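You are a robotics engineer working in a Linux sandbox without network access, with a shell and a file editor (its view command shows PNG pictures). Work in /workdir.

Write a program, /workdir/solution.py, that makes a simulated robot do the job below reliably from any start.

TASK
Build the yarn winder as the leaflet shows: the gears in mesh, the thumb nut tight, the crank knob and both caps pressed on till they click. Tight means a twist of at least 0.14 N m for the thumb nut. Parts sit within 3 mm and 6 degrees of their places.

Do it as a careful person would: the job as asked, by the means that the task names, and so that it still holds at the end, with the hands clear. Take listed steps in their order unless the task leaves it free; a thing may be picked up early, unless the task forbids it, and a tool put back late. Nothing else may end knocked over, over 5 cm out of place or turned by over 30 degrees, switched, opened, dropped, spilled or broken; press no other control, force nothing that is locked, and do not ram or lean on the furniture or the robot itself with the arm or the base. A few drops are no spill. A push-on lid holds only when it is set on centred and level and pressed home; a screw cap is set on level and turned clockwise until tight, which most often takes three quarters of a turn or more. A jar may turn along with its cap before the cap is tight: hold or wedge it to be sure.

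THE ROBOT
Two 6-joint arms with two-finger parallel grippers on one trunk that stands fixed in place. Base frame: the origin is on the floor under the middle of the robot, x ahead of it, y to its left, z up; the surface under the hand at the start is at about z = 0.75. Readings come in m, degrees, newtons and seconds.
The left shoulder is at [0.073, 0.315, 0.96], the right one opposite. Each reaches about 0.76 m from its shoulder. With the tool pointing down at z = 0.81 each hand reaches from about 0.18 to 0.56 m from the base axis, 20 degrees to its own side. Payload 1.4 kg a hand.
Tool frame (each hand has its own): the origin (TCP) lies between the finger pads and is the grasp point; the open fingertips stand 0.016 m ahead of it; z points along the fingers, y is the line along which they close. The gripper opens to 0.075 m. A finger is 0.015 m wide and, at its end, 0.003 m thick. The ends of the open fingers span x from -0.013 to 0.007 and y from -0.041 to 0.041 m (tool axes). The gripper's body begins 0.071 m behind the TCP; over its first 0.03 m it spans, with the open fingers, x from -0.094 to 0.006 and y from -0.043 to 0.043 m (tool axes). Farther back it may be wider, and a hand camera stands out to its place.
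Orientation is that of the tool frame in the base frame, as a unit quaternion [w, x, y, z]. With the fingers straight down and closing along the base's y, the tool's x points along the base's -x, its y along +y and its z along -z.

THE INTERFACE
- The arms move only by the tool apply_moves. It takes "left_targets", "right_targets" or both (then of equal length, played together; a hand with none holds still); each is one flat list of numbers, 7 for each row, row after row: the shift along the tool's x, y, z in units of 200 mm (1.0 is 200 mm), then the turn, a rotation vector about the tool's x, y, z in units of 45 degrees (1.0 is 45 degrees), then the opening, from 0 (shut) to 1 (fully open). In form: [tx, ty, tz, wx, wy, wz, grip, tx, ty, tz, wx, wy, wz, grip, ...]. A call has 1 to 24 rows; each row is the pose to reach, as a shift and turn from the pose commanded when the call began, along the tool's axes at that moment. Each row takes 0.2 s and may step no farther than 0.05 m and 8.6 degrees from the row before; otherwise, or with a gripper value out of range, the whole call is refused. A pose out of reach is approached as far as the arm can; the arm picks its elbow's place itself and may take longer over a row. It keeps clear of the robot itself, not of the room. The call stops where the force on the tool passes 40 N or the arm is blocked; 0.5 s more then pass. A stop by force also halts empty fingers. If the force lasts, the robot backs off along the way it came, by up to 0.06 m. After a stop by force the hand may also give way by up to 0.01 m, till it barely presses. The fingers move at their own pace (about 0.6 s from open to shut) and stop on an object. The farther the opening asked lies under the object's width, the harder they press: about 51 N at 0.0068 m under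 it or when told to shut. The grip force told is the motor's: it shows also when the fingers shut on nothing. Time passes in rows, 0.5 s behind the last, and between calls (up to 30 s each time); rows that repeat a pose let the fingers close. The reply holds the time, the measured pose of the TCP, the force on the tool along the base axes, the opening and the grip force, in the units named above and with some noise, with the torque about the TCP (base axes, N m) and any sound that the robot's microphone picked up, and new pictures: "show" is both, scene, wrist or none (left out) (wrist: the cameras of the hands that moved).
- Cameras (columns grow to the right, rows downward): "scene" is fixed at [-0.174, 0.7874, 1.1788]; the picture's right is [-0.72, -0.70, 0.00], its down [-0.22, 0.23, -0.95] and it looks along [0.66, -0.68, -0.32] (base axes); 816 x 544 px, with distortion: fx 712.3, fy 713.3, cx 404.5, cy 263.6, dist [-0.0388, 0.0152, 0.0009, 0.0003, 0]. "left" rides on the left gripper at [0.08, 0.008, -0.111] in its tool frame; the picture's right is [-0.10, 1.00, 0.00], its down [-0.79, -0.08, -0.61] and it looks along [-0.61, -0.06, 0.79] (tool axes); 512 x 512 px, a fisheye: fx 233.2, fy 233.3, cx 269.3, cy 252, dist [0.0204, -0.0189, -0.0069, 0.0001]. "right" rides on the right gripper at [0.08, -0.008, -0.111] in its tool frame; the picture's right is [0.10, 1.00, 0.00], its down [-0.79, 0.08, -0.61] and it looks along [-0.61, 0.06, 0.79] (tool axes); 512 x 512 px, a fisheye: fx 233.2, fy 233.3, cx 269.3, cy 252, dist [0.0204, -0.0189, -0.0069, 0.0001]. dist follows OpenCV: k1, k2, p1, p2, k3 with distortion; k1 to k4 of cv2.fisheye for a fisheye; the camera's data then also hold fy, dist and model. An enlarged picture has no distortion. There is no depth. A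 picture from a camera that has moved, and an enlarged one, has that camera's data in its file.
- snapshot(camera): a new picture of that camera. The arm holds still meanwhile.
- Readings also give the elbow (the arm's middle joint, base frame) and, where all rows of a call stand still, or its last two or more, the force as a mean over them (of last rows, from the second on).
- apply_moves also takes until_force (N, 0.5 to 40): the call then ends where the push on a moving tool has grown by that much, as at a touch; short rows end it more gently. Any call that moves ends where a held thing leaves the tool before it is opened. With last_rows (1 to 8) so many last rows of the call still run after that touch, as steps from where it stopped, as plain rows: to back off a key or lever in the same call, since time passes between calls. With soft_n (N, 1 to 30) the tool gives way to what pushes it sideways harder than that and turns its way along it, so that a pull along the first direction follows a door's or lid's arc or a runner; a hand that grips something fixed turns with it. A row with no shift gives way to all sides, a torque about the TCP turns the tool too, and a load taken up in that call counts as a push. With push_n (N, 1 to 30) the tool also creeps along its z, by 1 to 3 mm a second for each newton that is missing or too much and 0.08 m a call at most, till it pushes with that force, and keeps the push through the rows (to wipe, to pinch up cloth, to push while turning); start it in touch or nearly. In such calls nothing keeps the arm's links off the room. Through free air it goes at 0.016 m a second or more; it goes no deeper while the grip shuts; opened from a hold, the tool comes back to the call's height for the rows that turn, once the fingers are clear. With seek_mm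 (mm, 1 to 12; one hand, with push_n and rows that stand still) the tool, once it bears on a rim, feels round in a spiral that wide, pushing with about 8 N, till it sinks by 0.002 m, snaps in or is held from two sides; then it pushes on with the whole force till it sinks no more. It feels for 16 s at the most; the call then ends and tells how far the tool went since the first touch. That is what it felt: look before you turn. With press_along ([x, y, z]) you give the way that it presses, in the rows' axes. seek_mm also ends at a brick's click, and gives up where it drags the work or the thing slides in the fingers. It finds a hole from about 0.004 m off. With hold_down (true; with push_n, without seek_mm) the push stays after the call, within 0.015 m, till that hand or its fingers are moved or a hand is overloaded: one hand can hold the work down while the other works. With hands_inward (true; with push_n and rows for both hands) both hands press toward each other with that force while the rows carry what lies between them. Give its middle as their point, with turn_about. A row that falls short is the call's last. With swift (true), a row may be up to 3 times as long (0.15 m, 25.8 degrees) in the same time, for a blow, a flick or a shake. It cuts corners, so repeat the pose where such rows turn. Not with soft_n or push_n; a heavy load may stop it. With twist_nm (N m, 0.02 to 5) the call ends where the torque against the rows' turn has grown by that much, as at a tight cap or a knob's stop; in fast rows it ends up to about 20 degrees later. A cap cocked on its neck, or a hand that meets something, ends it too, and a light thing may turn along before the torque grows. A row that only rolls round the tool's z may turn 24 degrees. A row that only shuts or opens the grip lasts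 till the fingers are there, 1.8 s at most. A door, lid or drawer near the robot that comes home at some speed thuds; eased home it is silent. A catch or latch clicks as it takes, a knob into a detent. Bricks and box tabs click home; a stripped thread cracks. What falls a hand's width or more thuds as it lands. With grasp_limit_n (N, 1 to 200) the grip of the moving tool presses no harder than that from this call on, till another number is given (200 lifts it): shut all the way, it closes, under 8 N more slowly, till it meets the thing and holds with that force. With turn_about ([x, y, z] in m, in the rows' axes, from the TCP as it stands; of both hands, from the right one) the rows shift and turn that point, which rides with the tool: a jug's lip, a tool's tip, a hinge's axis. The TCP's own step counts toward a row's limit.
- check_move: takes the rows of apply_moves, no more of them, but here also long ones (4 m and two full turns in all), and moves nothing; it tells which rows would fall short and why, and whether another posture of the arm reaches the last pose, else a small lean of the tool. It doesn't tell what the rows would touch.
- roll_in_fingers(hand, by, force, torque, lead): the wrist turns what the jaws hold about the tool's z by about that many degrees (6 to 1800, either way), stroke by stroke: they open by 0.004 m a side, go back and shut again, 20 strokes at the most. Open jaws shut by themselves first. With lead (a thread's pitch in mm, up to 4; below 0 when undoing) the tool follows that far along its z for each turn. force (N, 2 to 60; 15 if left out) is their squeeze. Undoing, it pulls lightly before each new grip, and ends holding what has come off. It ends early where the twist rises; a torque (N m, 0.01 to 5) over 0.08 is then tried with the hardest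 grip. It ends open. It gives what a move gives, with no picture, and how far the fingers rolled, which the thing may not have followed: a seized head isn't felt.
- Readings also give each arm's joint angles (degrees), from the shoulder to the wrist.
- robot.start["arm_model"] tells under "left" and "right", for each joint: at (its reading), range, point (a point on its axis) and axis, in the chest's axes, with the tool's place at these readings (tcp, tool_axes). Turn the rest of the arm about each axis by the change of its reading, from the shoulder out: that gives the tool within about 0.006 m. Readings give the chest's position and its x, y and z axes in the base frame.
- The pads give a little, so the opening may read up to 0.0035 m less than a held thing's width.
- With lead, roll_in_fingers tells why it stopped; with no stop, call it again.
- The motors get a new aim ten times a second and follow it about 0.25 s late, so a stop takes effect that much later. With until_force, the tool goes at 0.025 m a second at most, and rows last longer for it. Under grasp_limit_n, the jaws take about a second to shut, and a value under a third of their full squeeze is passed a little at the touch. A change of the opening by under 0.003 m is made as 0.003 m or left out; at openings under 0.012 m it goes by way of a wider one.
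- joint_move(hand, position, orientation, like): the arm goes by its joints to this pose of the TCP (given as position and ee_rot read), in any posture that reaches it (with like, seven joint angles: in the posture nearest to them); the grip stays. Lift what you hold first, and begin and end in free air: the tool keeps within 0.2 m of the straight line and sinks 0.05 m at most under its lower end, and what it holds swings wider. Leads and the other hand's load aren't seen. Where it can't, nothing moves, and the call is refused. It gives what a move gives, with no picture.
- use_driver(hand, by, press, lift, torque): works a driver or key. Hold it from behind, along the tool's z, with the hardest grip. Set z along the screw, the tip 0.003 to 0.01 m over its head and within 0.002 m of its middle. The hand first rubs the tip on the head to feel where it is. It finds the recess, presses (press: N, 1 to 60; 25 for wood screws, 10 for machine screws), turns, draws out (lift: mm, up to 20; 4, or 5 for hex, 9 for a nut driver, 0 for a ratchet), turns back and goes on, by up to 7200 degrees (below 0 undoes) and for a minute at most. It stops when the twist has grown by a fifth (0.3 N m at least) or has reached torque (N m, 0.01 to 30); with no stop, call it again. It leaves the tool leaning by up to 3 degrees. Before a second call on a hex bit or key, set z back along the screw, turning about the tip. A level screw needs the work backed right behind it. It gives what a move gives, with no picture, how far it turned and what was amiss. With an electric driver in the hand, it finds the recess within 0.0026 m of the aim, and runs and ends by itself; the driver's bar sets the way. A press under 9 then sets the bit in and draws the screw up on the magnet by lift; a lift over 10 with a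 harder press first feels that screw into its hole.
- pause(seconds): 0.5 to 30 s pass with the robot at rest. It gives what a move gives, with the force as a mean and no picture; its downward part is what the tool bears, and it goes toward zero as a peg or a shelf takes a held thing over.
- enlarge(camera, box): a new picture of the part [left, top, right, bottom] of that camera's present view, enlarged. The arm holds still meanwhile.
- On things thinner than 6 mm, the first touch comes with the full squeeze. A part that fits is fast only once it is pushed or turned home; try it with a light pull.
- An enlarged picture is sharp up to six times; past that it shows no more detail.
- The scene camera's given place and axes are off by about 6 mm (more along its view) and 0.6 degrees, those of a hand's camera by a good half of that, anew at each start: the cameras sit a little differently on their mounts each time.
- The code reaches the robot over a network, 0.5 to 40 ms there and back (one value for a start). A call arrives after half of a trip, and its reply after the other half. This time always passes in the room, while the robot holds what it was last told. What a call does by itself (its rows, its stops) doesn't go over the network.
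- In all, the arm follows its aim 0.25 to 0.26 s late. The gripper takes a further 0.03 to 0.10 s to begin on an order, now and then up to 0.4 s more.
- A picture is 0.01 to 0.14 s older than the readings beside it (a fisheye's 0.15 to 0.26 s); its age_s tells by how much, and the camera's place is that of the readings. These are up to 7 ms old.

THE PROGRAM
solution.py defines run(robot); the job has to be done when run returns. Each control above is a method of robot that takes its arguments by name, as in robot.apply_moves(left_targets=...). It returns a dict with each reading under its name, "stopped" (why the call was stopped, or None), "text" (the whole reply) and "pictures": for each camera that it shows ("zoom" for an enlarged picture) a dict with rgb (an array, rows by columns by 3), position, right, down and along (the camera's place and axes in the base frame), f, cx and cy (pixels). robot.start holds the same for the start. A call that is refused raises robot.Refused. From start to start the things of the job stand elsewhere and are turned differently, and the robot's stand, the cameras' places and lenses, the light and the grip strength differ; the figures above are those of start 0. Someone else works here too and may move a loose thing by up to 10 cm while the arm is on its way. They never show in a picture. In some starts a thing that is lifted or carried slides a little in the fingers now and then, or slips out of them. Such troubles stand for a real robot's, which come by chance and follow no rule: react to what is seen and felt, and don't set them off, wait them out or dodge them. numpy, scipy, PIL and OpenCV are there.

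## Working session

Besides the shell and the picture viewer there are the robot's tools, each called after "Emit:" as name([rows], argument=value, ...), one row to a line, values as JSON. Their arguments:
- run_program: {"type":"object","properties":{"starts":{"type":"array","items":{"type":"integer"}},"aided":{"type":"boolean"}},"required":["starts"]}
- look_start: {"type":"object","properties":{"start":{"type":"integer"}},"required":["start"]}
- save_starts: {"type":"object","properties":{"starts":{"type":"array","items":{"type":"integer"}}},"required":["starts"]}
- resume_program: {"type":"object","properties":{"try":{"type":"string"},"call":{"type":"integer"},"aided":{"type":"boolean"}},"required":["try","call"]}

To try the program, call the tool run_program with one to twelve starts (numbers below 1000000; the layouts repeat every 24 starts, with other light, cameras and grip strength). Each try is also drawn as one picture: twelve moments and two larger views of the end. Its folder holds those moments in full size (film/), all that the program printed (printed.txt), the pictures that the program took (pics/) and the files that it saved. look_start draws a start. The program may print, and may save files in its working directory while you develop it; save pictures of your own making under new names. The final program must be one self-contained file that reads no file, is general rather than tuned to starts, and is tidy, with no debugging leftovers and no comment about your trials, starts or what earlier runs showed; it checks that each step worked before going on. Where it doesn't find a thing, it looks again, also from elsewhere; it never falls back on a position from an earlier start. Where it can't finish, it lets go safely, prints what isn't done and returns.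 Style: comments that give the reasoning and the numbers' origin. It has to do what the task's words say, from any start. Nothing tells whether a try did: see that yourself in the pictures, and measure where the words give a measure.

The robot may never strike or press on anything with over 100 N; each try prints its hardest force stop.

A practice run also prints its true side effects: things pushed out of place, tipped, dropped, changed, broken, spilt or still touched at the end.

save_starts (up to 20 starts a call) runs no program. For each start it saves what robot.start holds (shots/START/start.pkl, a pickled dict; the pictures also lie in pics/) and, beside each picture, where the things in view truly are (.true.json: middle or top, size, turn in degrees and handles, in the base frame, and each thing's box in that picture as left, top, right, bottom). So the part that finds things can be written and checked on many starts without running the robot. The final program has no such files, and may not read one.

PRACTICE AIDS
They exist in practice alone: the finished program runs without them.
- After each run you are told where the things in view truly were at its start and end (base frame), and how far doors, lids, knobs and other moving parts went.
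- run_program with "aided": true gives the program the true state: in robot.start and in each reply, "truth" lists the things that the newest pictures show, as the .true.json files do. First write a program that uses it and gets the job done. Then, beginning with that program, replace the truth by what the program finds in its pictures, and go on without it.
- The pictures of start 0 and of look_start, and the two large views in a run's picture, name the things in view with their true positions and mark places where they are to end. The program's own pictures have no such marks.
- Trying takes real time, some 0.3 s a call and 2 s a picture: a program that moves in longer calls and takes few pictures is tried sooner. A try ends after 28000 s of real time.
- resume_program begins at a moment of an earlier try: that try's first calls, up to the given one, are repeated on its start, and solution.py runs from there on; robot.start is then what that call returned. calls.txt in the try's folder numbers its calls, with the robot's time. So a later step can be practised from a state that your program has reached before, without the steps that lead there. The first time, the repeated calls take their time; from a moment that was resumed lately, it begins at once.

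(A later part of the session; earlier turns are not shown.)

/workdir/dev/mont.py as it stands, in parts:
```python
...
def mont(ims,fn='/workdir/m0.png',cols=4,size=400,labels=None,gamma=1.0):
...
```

```bash
cd /workdir && cmp solution.py bak/final_b.py && echo same && wc -l solution.py && ls -d */ | head -50
```

```text
same
2266 solution.py
bak/
dev/
pics/
runs/
shots/
src/
start0/
```

```bash
cd /workdir && ls -d runs/048* 2>/dev/null; ls | head -50; cat dev/lg.sh
```

```text
runs/048_start120004
runs/048_start144022
runs/048_start168017
runs/048_start192009
runs/048_start216007
runs/048_start240023
runs/048_start24018
runs/048_start48019
runs/048_start72020
runs/048_start96021
bak
dev
lst.py
m0.png
m1.png
o1.txt
o2.txt
pics
runs
shots
solution.py
src
start0
t.py
t2.py
t3.py
#!/bin/bash
# lg.sh RUN [from-pattern] [lines]: condensed log
grep -v '^      \|^  nut' /workdir/runs/$1/log.txt | sed 's/np.float64(\([0-9.]*\))/\1/g; s/  */ /g; s/\[ /[/g; s/ \]/]/g' | awk -v p="${2:-.}" '$0~p{f=1} f' | head -${3:-60} | cut -c1-${4:-130}
```

```bash
cd /workdir/runs/048_start216007 && ls | head -20 && cat printed.txt | tail -20 && ls pics | tail -40 && ls film
```

```text
calls.txt
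film
film.png
pics
printed.txt
solution.py
While fitting the winding cone: the winding cone has slipped out.
The yarn winder is built.
923_zoom.json
923_zoom.png
924_zoom.json
924_zoom.png
937_zoom.json
937_zoom.png
938_zoom.json
938_zoom.png
941_zoom.json
941_zoom.png
942_zoom.json
942_zoom.png
946_zoom.json
946_zoom.png
951_zoom.json
951_zoom.png
955_zoom.json
955_zoom.png
956_zoom.json
956_zoom.png
957_zoom.json
957_zoom.png
971_zoom.json
971_zoom.png
972_zoom.json
972_zoom.png
975_zoom.json
975_zoom.png
976_zoom.json
976_zoom.png
980_zoom.json
980_zoom.png
984_zoom.json
984_zoom.png
988_zoom.json
988_zoom.png
989_zoom.json
989_zoom.png
990_zoom.json
990_zoom.png
00_0s.png
01_54s.png
02_103s.png
03_181s.png
04_289s.png
05_453s.png
06_732s.png
07_904s.png
08_1113s.png
09_1376s.png
10_1715s.png
11_2006s.png
```

```bash
cd /workdir/runs/048_start216007 && ls pics/*.png | wc -l && ls pics/*.png | sed 's/pics\///; s/.png//' | sort -n | tr '\n' ' ' | cut -c1-3000; echo; head -5 calls.txt; wc -l calls.txt; cat /workdir/dev/mont.py
```

```text
245
000_left 000_right 000_scene 005_left 007_left 010_left 012_left 015_left 017_left 020_left 022_left 025_left 028_right 031_right 033_right 036_right 038_right 041_right 043_right 046_right 048_right 051_zoom 053_zoom 057_zoom 061_zoom 065_zoom 069_zoom 073_zoom 077_zoom 082_zoom 086_zoom 091_zoom 095_zoom 098_zoom 103_zoom 107_zoom 110_zoom 115_zoom 120_zoom 124_zoom 127_zoom 131_zoom 134_zoom 138_zoom 143_zoom 146_zoom 151_zoom 154_zoom 158_zoom 162_zoom 167_zoom 170_zoom 175_zoom 179_zoom 183_zoom 186_zoom 190_zoom 194_zoom 197_zoom 198_zoom 199_zoom 209_zoom 210_zoom 213_zoom 214_zoom 218_zoom 226_zoom 229_zoom 230_zoom 231_zoom 242_zoom 243_zoom 246_zoom 247_zoom 250_zoom 255_zoom 259_zoom 260_zoom 261_zoom 276_zoom 277_zoom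 280_zoom 281_zoom 285_zoom 290_zoom 293_zoom 294_zoom 295_zoom 308_zoom 309_zoom 337_zoom 338_zoom 369_zoom 370_zoom 397_zoom 398_zoom 426_zoom 427_zoom 454_zoom 455_zoom 489_zoom 490_zoom 530_zoom 531_zoom 545_zoom 546_zoom 572_zoom 573_zoom 603_zoom 604_zoom 607_zoom 608_zoom 611_zoom 612_zoom 618_zoom 619_zoom 629_zoom 630_zoom 634_zoom 635_zoom 639_zoom 643_zoom 646_zoom 647_zoom 648_zoom 662_zoom 663_zoom 666_zoom 667_zoom 670_zoom 671_zoom 674_zoom 675_zoom 678_zoom 683_zoom 687_zoom 688_zoom 689_zoom 705_zoom 706_zoom 709_zoom 710_zoom 713_zoom 729_zoom 730_zoom 733_zoom 734_zoom 738_zoom 739_zoom 742_zoom 743_zoom 748_zoom 753_zoom 757_zoom 758_zoom 759_zoom 761_zoom 762_zoom 763_zoom 774_zoom 775_zoom 778_zoom 779_zoom 784_zoom 791_zoom 799_zoom 802_zoom 806_zoom 809_zoom 819_left 821_left 823_left 825_left 827_left 829_left 831_left 833_left 835_left 838_right 840_right 842_right 844_right 846_right 848_right 850_right 852_right 854_right 858_zoom 859_zoom 863_zoom 864_zoom 868_zoom 871_zoom 874_zoom 877_zoom 880_zoom 883_zoom 886_zoom 889_zoom 893_zoom 896_zoom 899_zoom 903_zoom 907_zoom 911_zoom 914_zoom 915_zoom 916_zoom 918_zoom 919_zoom 920_zoom 922_zoom 923_zoom 924_zoom 937_zoom 938_zoom 941_zoom 942_zoom 946_zoom 951_zoom 955_zoom 956_zoom 957_zoom 971_zoom 972_zoom 975_zoom 976_zoom 980_zoom 984_zoom 988_zoom 989_zoom 990_zoom 1003_zoom 1004_zoom 1007_zoom 1008_zoom 1012_zoom 1016_zoom 1019_zoom 1020_zoom 1021_zoom 1039_zoom 1040_zoom 1043_zoom 1044_zoom 

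1 2.8 s apply_moves
2 4.9 s apply_moves
3 7.6 s apply_moves
4 7.6 s snapshot
5 10.1 s apply_moves
978 calls.txt
from PIL import Image, ImageDraw
import numpy as np
def mont(ims,fn='/workdir/m0.png',cols=4,size=400,labels=None,gamma=1.0):
    rows=(len(ims)+cols-1)//cols
    M=Image.new('RGB',(cols*size,rows*size))
    for i,a in enumerate(ims):
        if isinstance(a,str): a=np.array(Image.open(a).convert('RGB'))
        if gamma!=1: a=(255*(a/255.)**gamma).astype(np.uint8)
        im=Image.fromarray(a); s=size/max(im.size); im=im.resize((int(im.size[0]*s),int(im.size[1]*s)),Image.LANCZOS)
        if labels: ImageDraw.Draw(im).text((3,3),str(labels[i]),fill=(255,255,0))
        M.paste(im,((i%cols)*size,(i//cols)*size))
    M.save(fn)
```

View /workdir/runs/048_start216007/film.png

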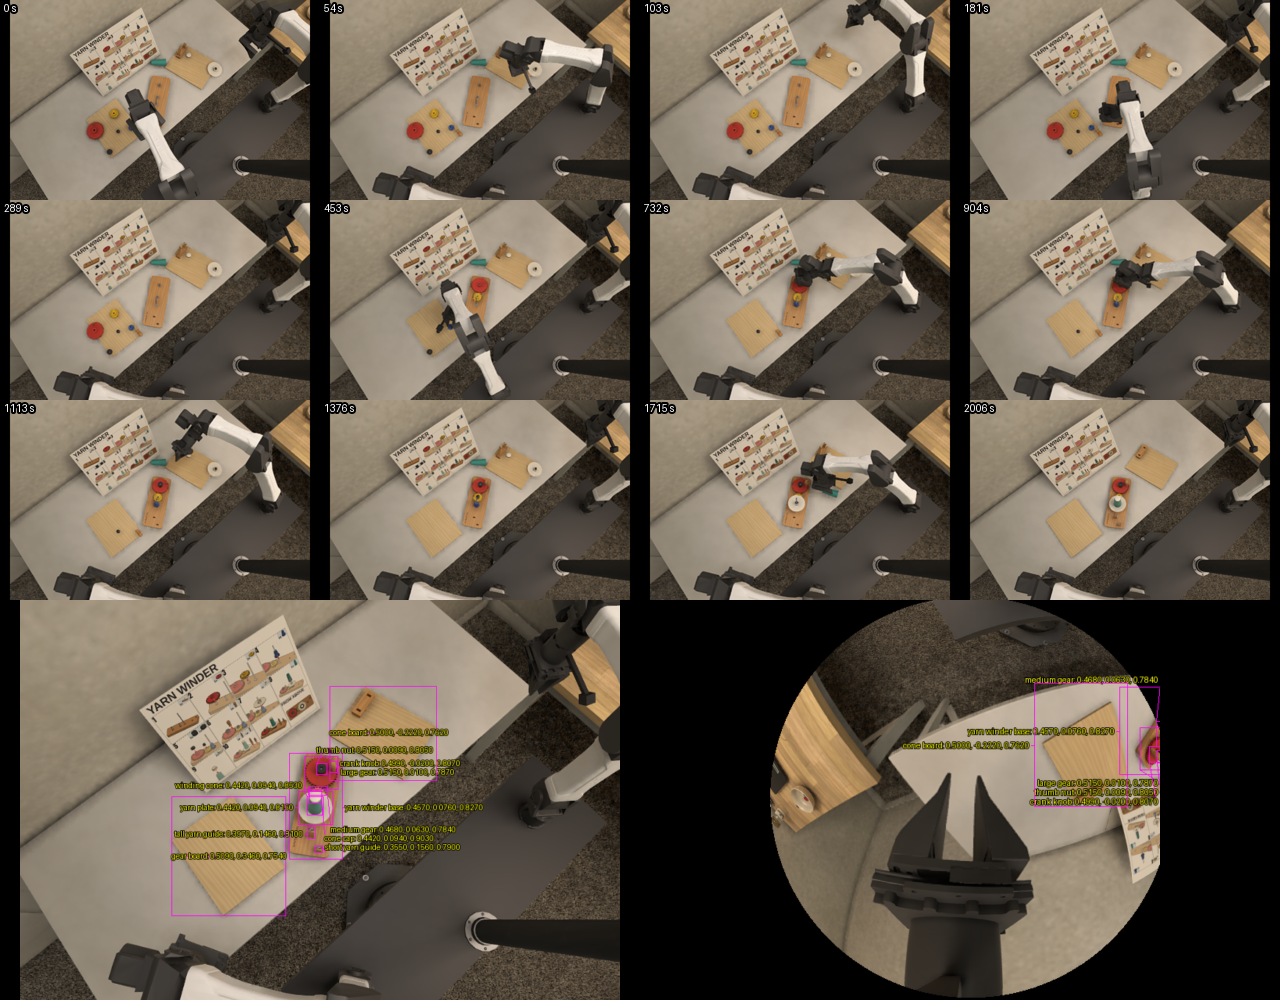

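```bash
cd /workdir && python3 -c "
import sys; sys.path.insert(0,'dev')
from mont import mont
ids=[705,709,729,733,738,742,761,774,778,858,859,863]
mont([f'runs/048_start216007/pics/{i:03d}_zoom.png' for i in ids],labels=ids,cols=4,size=330,gamma=0.8)
"
```

```text
(no output)
```

View /workdir/m0.png

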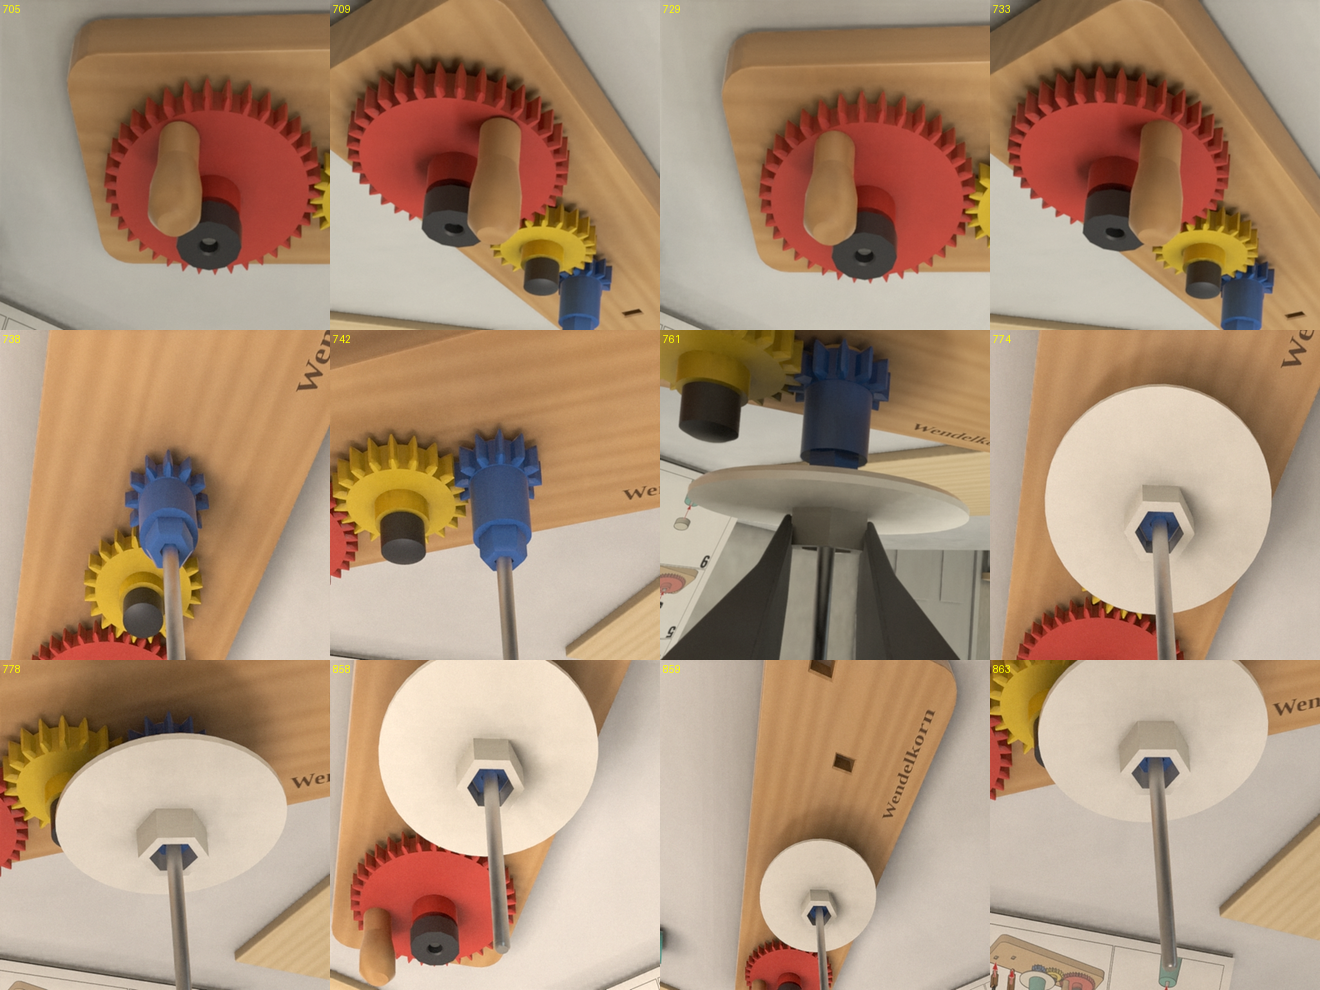

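```bash
cd /workdir && wc -l src/*.py && sed -n 1,330p src/j_job.py
```

```text
   145 src/a_head.py
   131 src/b_kin.py
    99 src/c1_shape.py
   240 src/c2_view.py
   219 src/d_models.py
   166 src/f1_survey.py
   190 src/f2_find.py
   253 src/g_arm.py
   108 src/h_plan.py
   267 src/i_bench.py
   450 src/j_job.py
     7 src/k_run.py
  2275 total
# ---------------------------------------------------------------- the job

ATTEMPTS = 6  # for each part; enough for a moved thing, a slip and a few holds that do not work out
THREAD = 1.25 * MM  # the pitch of M8
UPRIGHT = np.cos(8 * DEG)  # a part that leans further is not threaded on its peg


class Job(Bench):
    """Puts the parts on. A step that finds something amiss raises Trouble, and build starts the part anew."""

    def __init__(self, robot):
        super().__init__(robot)
        self.attempt, self.random = 0, np.random.default_rng(0)

    def seat_stop(self, part):
        """The part's seat, with the turns in which it may be put on."""
        T, tolls = self.base.pose @ self.seat(part), 0.
        if part is SMALL:  # only whole teeth keep it in mesh
            tolls = np.where(abs(wrap(part.spins, part.pitch)) < 1e-6, 0, np.inf)
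        if part is LARGE:  # its pin should end where an arm can put the knob on, and away from the spindle
            pins = apply(T @ spin(part.spins), np.r_[PIN, 0] * MM)
            reach = np.min([norm((pins - arm.cal.chain.foot)[:, :2]) for arm in self.arms], 0)
            # Fingers that point straight down reach 0.48 m from the arm's foot.
            tolls = 15 * (reach - max(reach.min(), .48)).clip(0) + .3 * (1 + np.cos(part.spins))
        return Stop(part, T, self.arms, self.obstacles(part), tolls, (SEATS[part][2] + 18) * MM)

    def spare_stops(self, part):
        return spare_stops(part, self.arms, self.fixtures, self.obstacles(part))

    def sight_held(self, arm, spread):
        """Measure how the part sits in the fingers."""
        part = arm.part
        view = arm.enlarge(apply(arm.held, part.bulk.hull))
        tool = view.pose @ inv(arm.cal.eye)

        def fit(T):
            return part.model.fit(T, [view], spread, frame=tool @ pose(p=PAD))

        T, share = fit(tool @ arm.hold)
        if share < .55:  # it may have slid down or turned between the pads
            drops = np.arange(4 * MM, min(part.height, 45 * MM), 4 * MM)
            turns = pose(about(EY, np.array([-45, -35, -25, -15, 15, 25, 35, 45]) * DEG), PAD) @ pose(p=-PAD)
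            slid, better = best_of(map(fit, np.r_[backed_off(tool, -drops), tool @ turns] @ arm.hold))
            say(' slid?', share, better)  #DBG
            if better > max(share + .2, .5):
                T, share = slid, better
        if part.flip is not None:
            flipped, better = fit(T @ part.flip)
            if better > .4: say(' flipped?', share, better)  #DBG
            if better > max(share + .15, .65):
                arm.hold = inv(tool) @ flipped
                raise Trouble('the %s is the other way up' % part.name)
        say(' held', mm(inv(tool @ pose(p=PAD)) @ T @ inv(arm.hold) @ pose(p=PAD)), share); shot(view, part.shape, T)  #DBG
        if share < .25:
            raise Trouble('the %s has shifted in the fingers' % part.name)
        arm.hold = inv(tool) @ T

    def reach_for(self, part, T, costs):
        """Put open fingers round a part by the cheapest hold, after a last look from just above it.
        Returns the arm, the part's pose as seen, the hold and its width."""
        if self.attempt:  # vary the hold after one has failed
            costs = costs + self.random.normal(0, .4, costs.shape[:3] + (1,))
        side, grip, lean, heading = np.unravel_index(costs.argmin(), costs.shape)
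        if costs.min() == np.inf:
            raise Trouble('neither arm can handle the %s as it lies' % part.name)
        arm, hold, width = self.arms[side], part.holds[grip, lean, heading], part.widths[grip]
        say('grasp', part.name, arm.name, grip, LEANS[lean] / DEG, costs.min())  #DBG
        arm.grip = (width + JAW_ROOM) / GRIP_MAX
        self.move(arm, backed_off(T @ hold, HOVER))
        view = arm.enlarge(apply(T, part.bulk.hull))
        seen, share = part.model.fit(T, [view], within(2.5, (1, 1, 3)), self.blinds(part))
        say(' lies', mm(inv(T) @ seen), share); shot(view, part.shape, seen)  #DBG
        if share < .2:
            raise Trouble('the %s is not where it was' % part.name)
        if arm.arrive(seen @ hold, 1.2 * MM, HOVER) > 4 * MM:
            raise Trouble('the fingers do not get round the %s' % part.name)
        return arm, seen, hold, width

    def grasp(self, part, costs):
        """Take a part by the cheapest hold, and check by the opening that the fingers have it."""
        arm, seen, hold, width = self.reach_for(part, self.places[part], costs)
        arm.clicked = False
        arm.set_grip(0)
        say(' gripped', (arm.tool - seen @ hold)[:3, 3] * 1e3, arm.opening * 1e3, width * 1e3)  #DBG
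        if not -4.5 * MM < arm.opening - width < 2 * MM:  # the pads give by up to 3.5 mm
            raise Trouble('the fingers have missed the %s' % part.name)
        # Closing turns the part square to the pads and moves it to the middle between them.
        local, centre = inv(arm.tool) @ seen, apply(hold, PAD)
        turn = turn_onto(local[:3, :3] @ hold[:3, 1], EY) @ local[:3, :3]
        arm.part, arm.width, arm.hold = part, width, pose(turn, apply(local, centre) * [1, 0, 1] - turn @ centre)
        arm.origin = arm.tool
        del self.places[part]
        return arm

    def let_go(self, arm):
        """Open the fingers, and raise them until nothing is left between them."""
        if arm.part:
            self.places[arm.part] = arm.held
        arm.part = None
        arm.set_grip(arm.opening + JAW_ROOM + 1.5 * MM)
        tools = backed_off(arm.tool, np.arange(HOVER, .16, .01))
        angles, slack = arm.cal.solve(tools)
        gaps = clearances(arm.balls(angles, 0), self.obstacles()).min(1)
        enough = (gaps > 8 * MM) | np.r_[slack[1:] < -3 * DEG, True]
        arm.glide(tools[enough.argmax()], step=.012, rest=2)

    def set_down(self, arm, tool):
        """Bring the tool to that pose, rest the part there with 1 N, and let go of it."""
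        self.move(arm, shifted(tool, 15 * MM * EZ))
        arm.descend(arm.allowing(tool), 12 * MM, apply(tool @ arm.hold, arm.part.shape.middle), 1)
        say(' set down', mm(inv(tool @ arm.hold) @ arm.held))  #DBG
        self.let_go(arm)

    def fetch(self, part):
        """Take a part by a hold with which it can be put on. Where no such hold is to be had, set it down
        in between: turned, or where the other arm reaches it. Returns the arm and the seat to aim for."""
        for _ in range(5):
            if part not in self.places:
                raise Trouble('the %s is nowhere to be seen' % part.name)
            start, seat = Stop(part, self.places[part], self.arms, self.obstacles(part)), self.seat_stop(part)
            costs, stops = route(part, start, seat, lambda: self.spare_stops(part))
            arm = self.grasp(part, costs)
            arm.glide(shifted(arm.tool, HOVER * EZ), step=.012, rest=2)
            self.sight_held(arm, within((2, .7, 2), (1.5, 4, 1.5)))
            offers = [(*stop.offer(arm), stop) for stop in stops]
            cost, T, stop = min(offers, key=lambda offer: offer[0] + offer[2].to_go)
            if cost + stop.to_go == np.inf:
                raise Trouble('the %s sits badly in the fingers' % part.name)
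            if stop is seat:
                return arm, inv(self.base.pose) @ T
            say(' via', T[:3, 3], T[:3, 2], cost)  #DBG
            self.set_down(arm, T @ inv(arm.hold))
            self.find(part)
        raise Trouble('the %s cannot be turned the right way' % part.name)

    def line_up(self, arm, seat, height):
        """Hover the part that high over its seat, and measure both from there. Seats are in the base's frame."""
        part, mate = arm.part, MATES.get(arm.part)
        for _ in range(3):
            goal = self.base.pose @ seat @ pose(p=height * EZ) @ inv(arm.hold)
            if norm((arm.tool - goal)[:2, 3]) > .02:
                self.move(arm, goal)
            else:
                arm.descend(arm.allowing(goal), 9 * MM)
            self.sight_held(arm, within((2, .5, 2), (1, 4, 1)))
            views = self.sight_base(arm, seat[:3, 3] + (height - 10 * MM) * EZ)
            if mate:  # it may have turned since it was put on
                T, share = mate.model.fit(self.base.pose @ self.mounted[mate], views,
                                          within(.4, (.3, .3, mate.pitch / DEG / 6)), self.blinds(mate))
                say(' mate', mm(inv(self.base.pose @ self.mounted[mate]) @ T), share)  #DBG
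                if share > .45:
                    self.mounted[mate] = spin(yaw_of(inv(self.base.pose) @ T), self.mounted[mate][:3, 3])
            # Of the turns in which it fits, take the one nearest to how it hangs.
            seat, repeat = self.seat(part), part.pitch if part is SMALL else part.period
            hangs = yaw_of(inv(self.base.pose @ seat) @ arm.held)
            seat = seat @ spin(hangs - wrap(hangs, repeat) if part in (MEDIUM, SMALL, PLATE, TALL, LOW) else hangs)
            off = untwist(inv(self.base.pose @ seat @ pose(p=height * EZ)) @ arm.held)
            if norm(off[:3]) < 5 * MM and norm(off[3:]) < 3 * DEG:
                break
        return seat

    def peck(self, arm, seat):
        """Dab the part on its peg, each time at the likeliest spot that is left, until it sinks.
        Returns the seat as the arm has felt it.

        The first dab is 3 mm off on purpose: it tells how high the part stays when it misses. Dabs may
        nudge the work, so after ten of them it is measured anew, and the next ones are firmer."""
        entry = SEATS[arm.part][3] * MM
        cells, untried = grid((-.006, .0061), (-.006, .0061), .25 * MM, 0), 1
        for firmness in (1, 1.5, 2, 2):
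            seat = self.line_up(arm, seat, entry + 8 * MM)
            over = self.base.pose @ seat @ pose(p=(entry - 1 * MM) * EZ)
            ray = unit((arm.tool @ arm.cal.eye - over)[:3, 3])
            along = unit(ray * FLAT)
            across = np.cross(along, EZ)
            force = firmness * max(2.5, 8 * MM / arm.give(over[:3, 3]))  # enough to sink plainly
            force = min(force, arm.firmest(over[:3, 3]))
            spot, trim, top, untried = 3 * MM * across, np.zeros(3), -3 * MM, untried ** .5
            for count in range(11):
                arm.descend(arm.allowing(shifted(over @ inv(arm.hold), spot + trim)), 9 * MM, over[:3, 3], force)
                off = (arm.held - over)[:3, 3]
                say('   peck along/side/z', np.array([off @ along, off @ across, off[2]]) * 1e3, np.array([spot @ along, spot @ across]) * 1e3, force, said(arm))  #DBG
                if norm(off * FLAT) > 8 * MM:  # it has slid off beside the peg
                    break
                if off[2] < top - 1.4 * MM:  # dabs that miss differ in height by less than that
                    return shifted(self.base.pose @ seat, off * FLAT)
                top = max(top, off[2])
                trim -= .8 * (off - spot) * FLAT
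                if count:  # play and chamfer would have caught a peg within about 0.8 mm
                    untried *= 1 - .9 * np.exp(-(norm((cells - off) * FLAT) / (.8 * MM)) ** 4)
                # The camera judges distance less well than direction, and a wrong distance shows in the height.
                miss = cells - 1.5 * top * ray[2] * ray
                doubt = (.6 + 1.8 * ray @ along) * MM
                belief = (1 + ((miss @ along / doubt) ** 2 + (miss @ across / (.6 * MM)) ** 2) / 4) ** -3
                spot = cells.reshape(-1, 3)[cv2.GaussianBlur(belief * untried, (0, 0), 2).argmax()]
            arm.glide(shifted(arm.tool, (12 * MM - off[2]) * EZ), step=.008)
        raise Trouble('the %s does not find its peg' % arm.part.name)

    def lower(self, arm, seat, height, force):
        """Press the part toward that height over its seat. Returns how high it is then."""
        now, jams = (arm.held - seat)[2, 3], 0
        while True:  # in stages, since the force grows with the way that the part fails to follow
            stage = max(height, now - (8 if now > (SEATS[arm.part][3] - 7) * MM else 20) * MM)
            arm.press(shifted(seat @ inv(arm.hold), np.outer([(now + stage) / 2, stage], EZ)), seat[:3, 3], force)
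            now = (arm.held - seat)[2, 3]
            say('   lower', stage * 1e3, force, mm(inv(seat) @ arm.held), said(arm))  #DBG
            if stage == height:
                return now
            if now > stage + 5 * MM:  # a pull to the side makes it bind, so give way to the peg
                seat, jams = shifted(seat, (arm.held - seat)[:3, 3] * FLAT), jams + 1
                if jams > 2:
                    raise Trouble('the %s sticks on its way down' % arm.part.name)

    def push_home(self, arm, seat):
        """Bring a part that is on its peg down as far as this hold allows, and let go of it."""
        part = arm.part
        if part in (MEDIUM, SMALL, PLATE):  # if it lands on its mate's teeth or corners, try it turned a little
            for turn in np.array([0, 1, -1, 2, -2, 3]) * part.pitch / 6:
                if self.lower(arm, seat @ spin(turn), 3 * MM, 3) < 6.5 * MM:  # on top of them it stays 10 mm high
                    break
                self.lower(arm, seat @ spin(turn), 16 * MM, 0)
            seat = seat @ spin(turn)
        height = self.lower(arm, seat, 7 * MM * (part is NUT), 3.5)  # the nut's thread takes 7 mm over its seat
        # Push fits take up to 25 N, and the joints' friction swallows about 5 N more.
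        for force in range(8, 37 if part in CLICKING else 25, 4):
            home = arm.clicked if part in CLICKING else height < 1.5 * MM or part is NUT
            if home or not arm.pulse(shifted(seat @ inv(arm.hold), max(height - 1 * MM, 0) * EZ), seat[:3, 3], force):
                break
            height = (arm.held - seat)[2, 3]
            say('   pulse', force, mm(inv(seat) @ arm.held), said(arm))  #DBG
        if arm.clicked:
            self.fastened.add(part)
        self.lower(arm, seat, max(height, 0), 0)
        self.let_go(arm)

    def press_again(self, part):
        """Take a part that sits too high on its peg from as nearly above as can be, and push it home."""
        costs = Stop(part, self.places[part], self.arms, self.obstacles(part)).costs + own_costs(part)
        arm = self.grasp(part, costs + 8 * (1 - np.cos(LEANS))[:, None])
        self.push_home(arm, spin(yaw_of(arm.held), (*arm.held[:2, 3], (self.base.pose @ self.seat(part))[2, 3])))

    def plan_stroke(self):
        """The arm and the hold that can turn the nut furthest in one go, its first heading and its sweep."""
        headings, best = np.arange(0, 360, 10) * DEG, (-np.inf,)
        seat, obstacles = self.base.pose @ self.seat(NUT), self.obstacles(NUT)
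        for arm, lean in itertools.product(self.arms, np.arange(-20, 71, 10) * DEG):
            hold = pose(tool_axes(0, lean), 9.5 * MM * EZ) @ pose(p=-PAD)
            costs = pose_costs(arm, seat @ spin(headings) @ hold, NUT.widths[0] + JAW_ROOM, obstacles, HOVER)
            for first, steps in itertools.product(range(36), (3, 6, 9, 12, 15)):
                worth = 2.5 * np.log(steps) - costs[first - np.arange(steps + 1)].max()
                if worth > best[0]:
                    best = worth, arm, spin(headings[first]) @ hold, steps * 10 * DEG
        if best[0] == -np.inf:
            raise Trouble('neither arm can turn the thumb nut')
        return best[1:]

    def stroke(self, arm, start, sweep, height):
        """Turn the gripped nut clockwise by at most sweep. Returns how far it went, and whether it is tight.

        The wrist's springs serve as a torque wrench: turning freely, the tool trails its aim by about
        0.5 degrees, and each further degree is 0.175 N m. Near the end each step leads by only 4 degrees,
        which limits the twist to 0.6 N m. A lag of 2.5 degrees is over twice the twist that is asked for.
        The hand then leans on the base, so that the table holds it; if it turns along even so, the nut
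        has taken more than the 0.14 N m that a lag of 1.3 degrees stands for, and can be turned no further."""
        seat = self.seat(NUT)[:3, 3]
        axis, angle, lag, stalls = apply(self.base.pose, seat), 0, 0, 0

        def tool(turn):
            return pose(p=axis) @ spin(-turn) @ pose(p=-axis) @ start

        while angle < sweep - 3 * DEG and stalls < 2:
            left = height - THREAD * angle / (2 * np.pi)
            near = lag > 1.3 * DEG or left < .6 * MM
            aim = min(angle + (4 if near else 15 if left < 2.5 * MM else 30) * DEG, sweep + 1 * DEG)
            arm.press(tool(np.linspace(angle, aim, 5)[1:]), axis, min(12 if left < .6 * MM else 5, arm.firmest(axis)))
            lag = yaw_of(arm.tool @ inv(tool(aim)))
            angle, stalled = aim - lag, lag > 2.5 * DEG
            if left < 1.5 * MM: say('     ', aim / DEG, lag / DEG, arm.firmest(axis), said(arm))  #DBG
            if lag > 1.3 * DEG and left < 1.2 * MM and not stalled:
                before = self.base.pose
                arm.press(tool(angle), axis, 0)
                self.sight_base(arm, seat + 10 * MM * EZ)
                stalled = yaw_of(before @ inv(self.base.pose)) > 1 * DEG
            stalls = stalls + 1 if stalled else 0
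        arm.press(tool(angle), axis, 0)
        return angle, stalls == 2

    def screw(self):
        """Turn the nut down in strokes until it is tight, and watch that it sinks meanwhile."""
        arm, hold, sweep = self.plan_stroke()
        say('screw', arm.name, angle_between(hold[:3, 2], -EZ) / DEG, sweep / DEG)  #DBG
        height = (inv(self.base.pose) @ self.places[NUT] - self.seat(NUT))[2, 3]
        turned, lowest = 0, height

        def tool(angle, lift=0.):
            return self.base.pose @ self.seat(NUT) @ spin(-angle, (height + lift) * EZ) @ hold

        arm.grip = (NUT.widths[0] + JAW_ROOM) / GRIP_MAX
        self.move(arm, tool(0, HOVER))
        for count in itertools.count():
            arm.descend(tool(0, 0 if count else 12 * MM), 5 * MM)
            if count % 3 == 0 or height < 1.2 * MM:  # the base creeps a little with each stroke
                views = self.sight_base(arm, self.seat(NUT)[:3, 3] + 10 * MM * EZ)
                seat = self.base.pose @ self.seat(NUT)
                T, share = fit_spin(NUT, shifted(seat, height * EZ), views[:1],
                                    within((.4, .4, 1.2), (1, 1, 6)), self.blinds(NUT))
                say('  nut', count, turned / DEG, height * 1e3, mm(inv(seat) @ T), share); shot(views[0], NUT.shape, T)  #DBG
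                self.places[NUT], height = T, (T - seat)[2, 3]
                if height < lowest - .7 * MM:
                    turned, lowest = 0, height
                if share < .3 or height < -2.2 * MM or turned > 3 * 360 * DEG:  # three turns should sink it by 3.75 mm
                    raise Trouble('the thumb nut does not go down')
                arm.arrive(tool(0), 1.2 * MM, 5 * MM if count else 12 * MM)
            arm.set_grip(0)
            angle, tight = self.stroke(arm, tool(0), sweep, height)
            turned += angle
            height = max(height - THREAD * angle / (2 * np.pi), 0)
            if tight:
                self.fastened.add(NUT)
                return self.let_go(arm)
            arm.set_grip(NUT.widths[0] + JAW_ROOM)
            arm.follow(arm.motors(tool(np.linspace(angle, 0, 20), 4 * MM)))

    def make_room(self, part):
        """A slot close to the robot's own body leaves no room for the hand. In that case draw the
        base lengthwise by its cone, no further than needed and well under the 5 cm that it may move."""
        home, own = self.base.pose, own_costs(part)
        rim = np.vstack([beads((x, -50, 10), (x, 50, 10), 5) for x in (-140, 140)])
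        around = [(fixture.bulk, fixture.pose) for fixture in self.fixtures[1:]] + self.furniture
        around += [(other.bulk, T) for other, T in self.places.items()]
```

```bash
cd /workdir && sed -n 330,760p src/j_job.py
```

```text
        around += [(other.bulk, T) for other, T in self.places.items()]
        options = []
        for shift in np.array([0, 20, -20, 30, -30, 40, -40]) * MM:
            self.base.pose = home @ pose(p=shift * EX)
            if not shift or clearances(placed_balls(self.base.pose[None], rim), around)[0, 1:].min() > 3 * MM:
                cost = (own + self.seat_stop(part).putting()).min()
                options.append((cost + 3 * bool(shift) + abs(shift) / .02, shift))
            self.base.pose = home
            if options[0][0] < 4:  # the hand gets in well enough as it is
                return
        shift = min(options)[1] * home[:3, 0]
        if not shift.any():
            return
        say('make room', options)  #DBG
        T, obstacles = home @ self.mounted[CONE], self.obstacles(CONE)
        costs = own_costs(CONE) + sum(Stop(CONE, shifted(T, way), self.arms, obstacles).costs for way in (0, shift))
        # A low hold cannot tip the base. From straight above, the cap would hide the cone.
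        arm = self.reach_for(CONE, T, costs + 40 * CONE.holds[..., 2, 3] + 3 * (LEANS < 0)[:, None])[0]
        arm.set_grip(0)
        start = aim = arm.tool
        for _ in range(2):  # the soft arm trails under the drag
            aim = shifted(aim, shift - (arm.tool - start)[:3, 3] * FLAT)
            arm.glide(aim, step=.004, rest=3)
            say(' dragged', (arm.tool - start)[:3, 3] * 1e3)  #DBG
        self.base.pose = shifted(home, (arm.tool - start)[:3, 3] * FLAT)
        arm.glide(arm.tool, step=.004, rest=2)
        self.let_go(arm)
        self.look_around(part)

    def put_on(self, part):
        """Fetch a part, thread it on its peg and push it down."""
        if part in (KNOB, PLATE):  # the gears may have turned by whole teeth, and with them the pin and the hexagon
            mate = MATES[part]
            T = self.inspect(mate, self.mounted[mate])
            if T is not None:
                self.mounted[mate] = spin(yaw_of(T), self.mounted[mate][:3, 3])
        if part in (LOW, TALL):
            self.make_room(part)
        self.fastened.discard(part)
        arm, seat = self.fetch(part)
        tip, entry = SEATS[part][2:]
        if tip > entry:  # its wide opening passes over the spindle first
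            seat = self.line_up(arm, seat, (tip + 8) * MM)
        self.push_home(arm, self.peck(arm, seat))

    def mount(self, part):
        """Put one part in its place, and make sure that it is there."""
        if part not in self.places or not self.on_peg(part, self.places[part]):
            self.put_on(part)
        if part is NUT and part not in self.fastened:
            self.screw()
        for second in (False, True):
            T = self.inspect(part, level(inv(self.base.pose) @ self.places[part]))
            if T is None or T[2, 2] < UPRIGHT:
                raise Trouble('the %s is not on its peg the right way' % part.name)
            # 3 mm are allowed, and the height is measured to about 0.7 mm.
            if abs((T - self.seat(part))[2, 3]) < 2.3 * MM and (part in self.fastened or part not in CLICKING):
                del self.places[part]
                self.mounted[part] = spin(yaw_of(T), self.seat(part)[:3, 3])
                return
            self.places[part] = self.base.pose @ T
            if part is NUT:
                self.fastened.discard(part)
            elif not second:
                self.press_again(part)
        raise Trouble('the %s does not go home' % part.name)

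    def on_peg(self, part, T):
        """Whether a part at that pose is threaded on its peg, so that it stays there without a hand."""
        off = (T - self.base.pose @ self.seat(part))[:3, 3]
        return norm(off[:2]) < 4 * MM and off[2] < .85 * SEATS[part][3] * MM and T[2, 2] > UPRIGHT

    def put_aside(self, arm, resort):
        """Get rid of a part: on a free spot, else where it came from, else on whatever is below it."""
        part = arm.part
        off = (arm.held - self.base.pose @ self.seat(part))[:3, 3]
        threaded = SEATS[part][2] * MM - off[2] if norm(off[:2]) < .02 else 0
        if resort < 2:
            arm.glide(shifted(arm.tool, (max(threaded, 0) + 15 * MM) * EZ), step=.012)
            offers = [] if resort else [stop.offer(arm) for stop in self.spare_stops(part)]
            cost, T = min(offers, key=lambda offer: offer[0], default=(np.inf, None))
            return self.set_down(arm, T @ inv(arm.hold) if cost < np.inf else arm.origin)
        tools = shifted(arm.tool, -np.outer(np.arange(0, .4, .003), EZ))
        angles, slack = arm.cal.solve(tools)
        balls = np.concatenate([arm.balls(angles, arm.opening), placed_balls(tools @ arm.hold, part.balls)], 1)
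        arm.glide(tools[((clearances(balls, self.obstacles()).min(1) < 0) | (slack < 0)).argmax()], step=.012)
        self.let_go(arm)

    def withdraw(self):
        """Get both hands empty and clear of the work, the busy one first."""
        for arm in sorted(self.arms, key=lambda arm: abs(arm.tool[1, 3]) - bool(arm.part)):
            for resort in range(4):
                try:
                    if arm.part and not self.on_peg(arm.part, arm.held):
                        self.put_aside(arm, resort)
                    elif arm.part or arm.tool[2, 3] < TABLE + .17:
                        self.let_go(arm)
                    self.park(arm)
                    break
                except Exception as trouble:
                    print('While withdrawing the %s hand: %s.' % (arm.name, trouble))

    def build(self):
        """Mount the parts in the leaflet's order. After any mishap, look at the whole table anew."""
        for part in PARTS:
            if part in self.mounted: continue  #DBG
            for attempt in range(ATTEMPTS):
                self.attempt = attempt
                try:
                    if attempt or not self.fixtures:
                        self.withdraw()
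                        self.look_around(part)
                    self.mount(part)
                    checkpoint(self, part.name)  #DBG
                    break
                except Exception as trouble:  # a failed check, a refused call, or a fit that had nothing to go on
                    print('While fitting the %s: %s.' % (part.name, trouble))
                    if STRICT: raise  #DBG
                    if not isinstance(trouble, Trouble): import traceback; print(traceback.format_exc())  #DBG
            if part not in self.mounted:
                return
```

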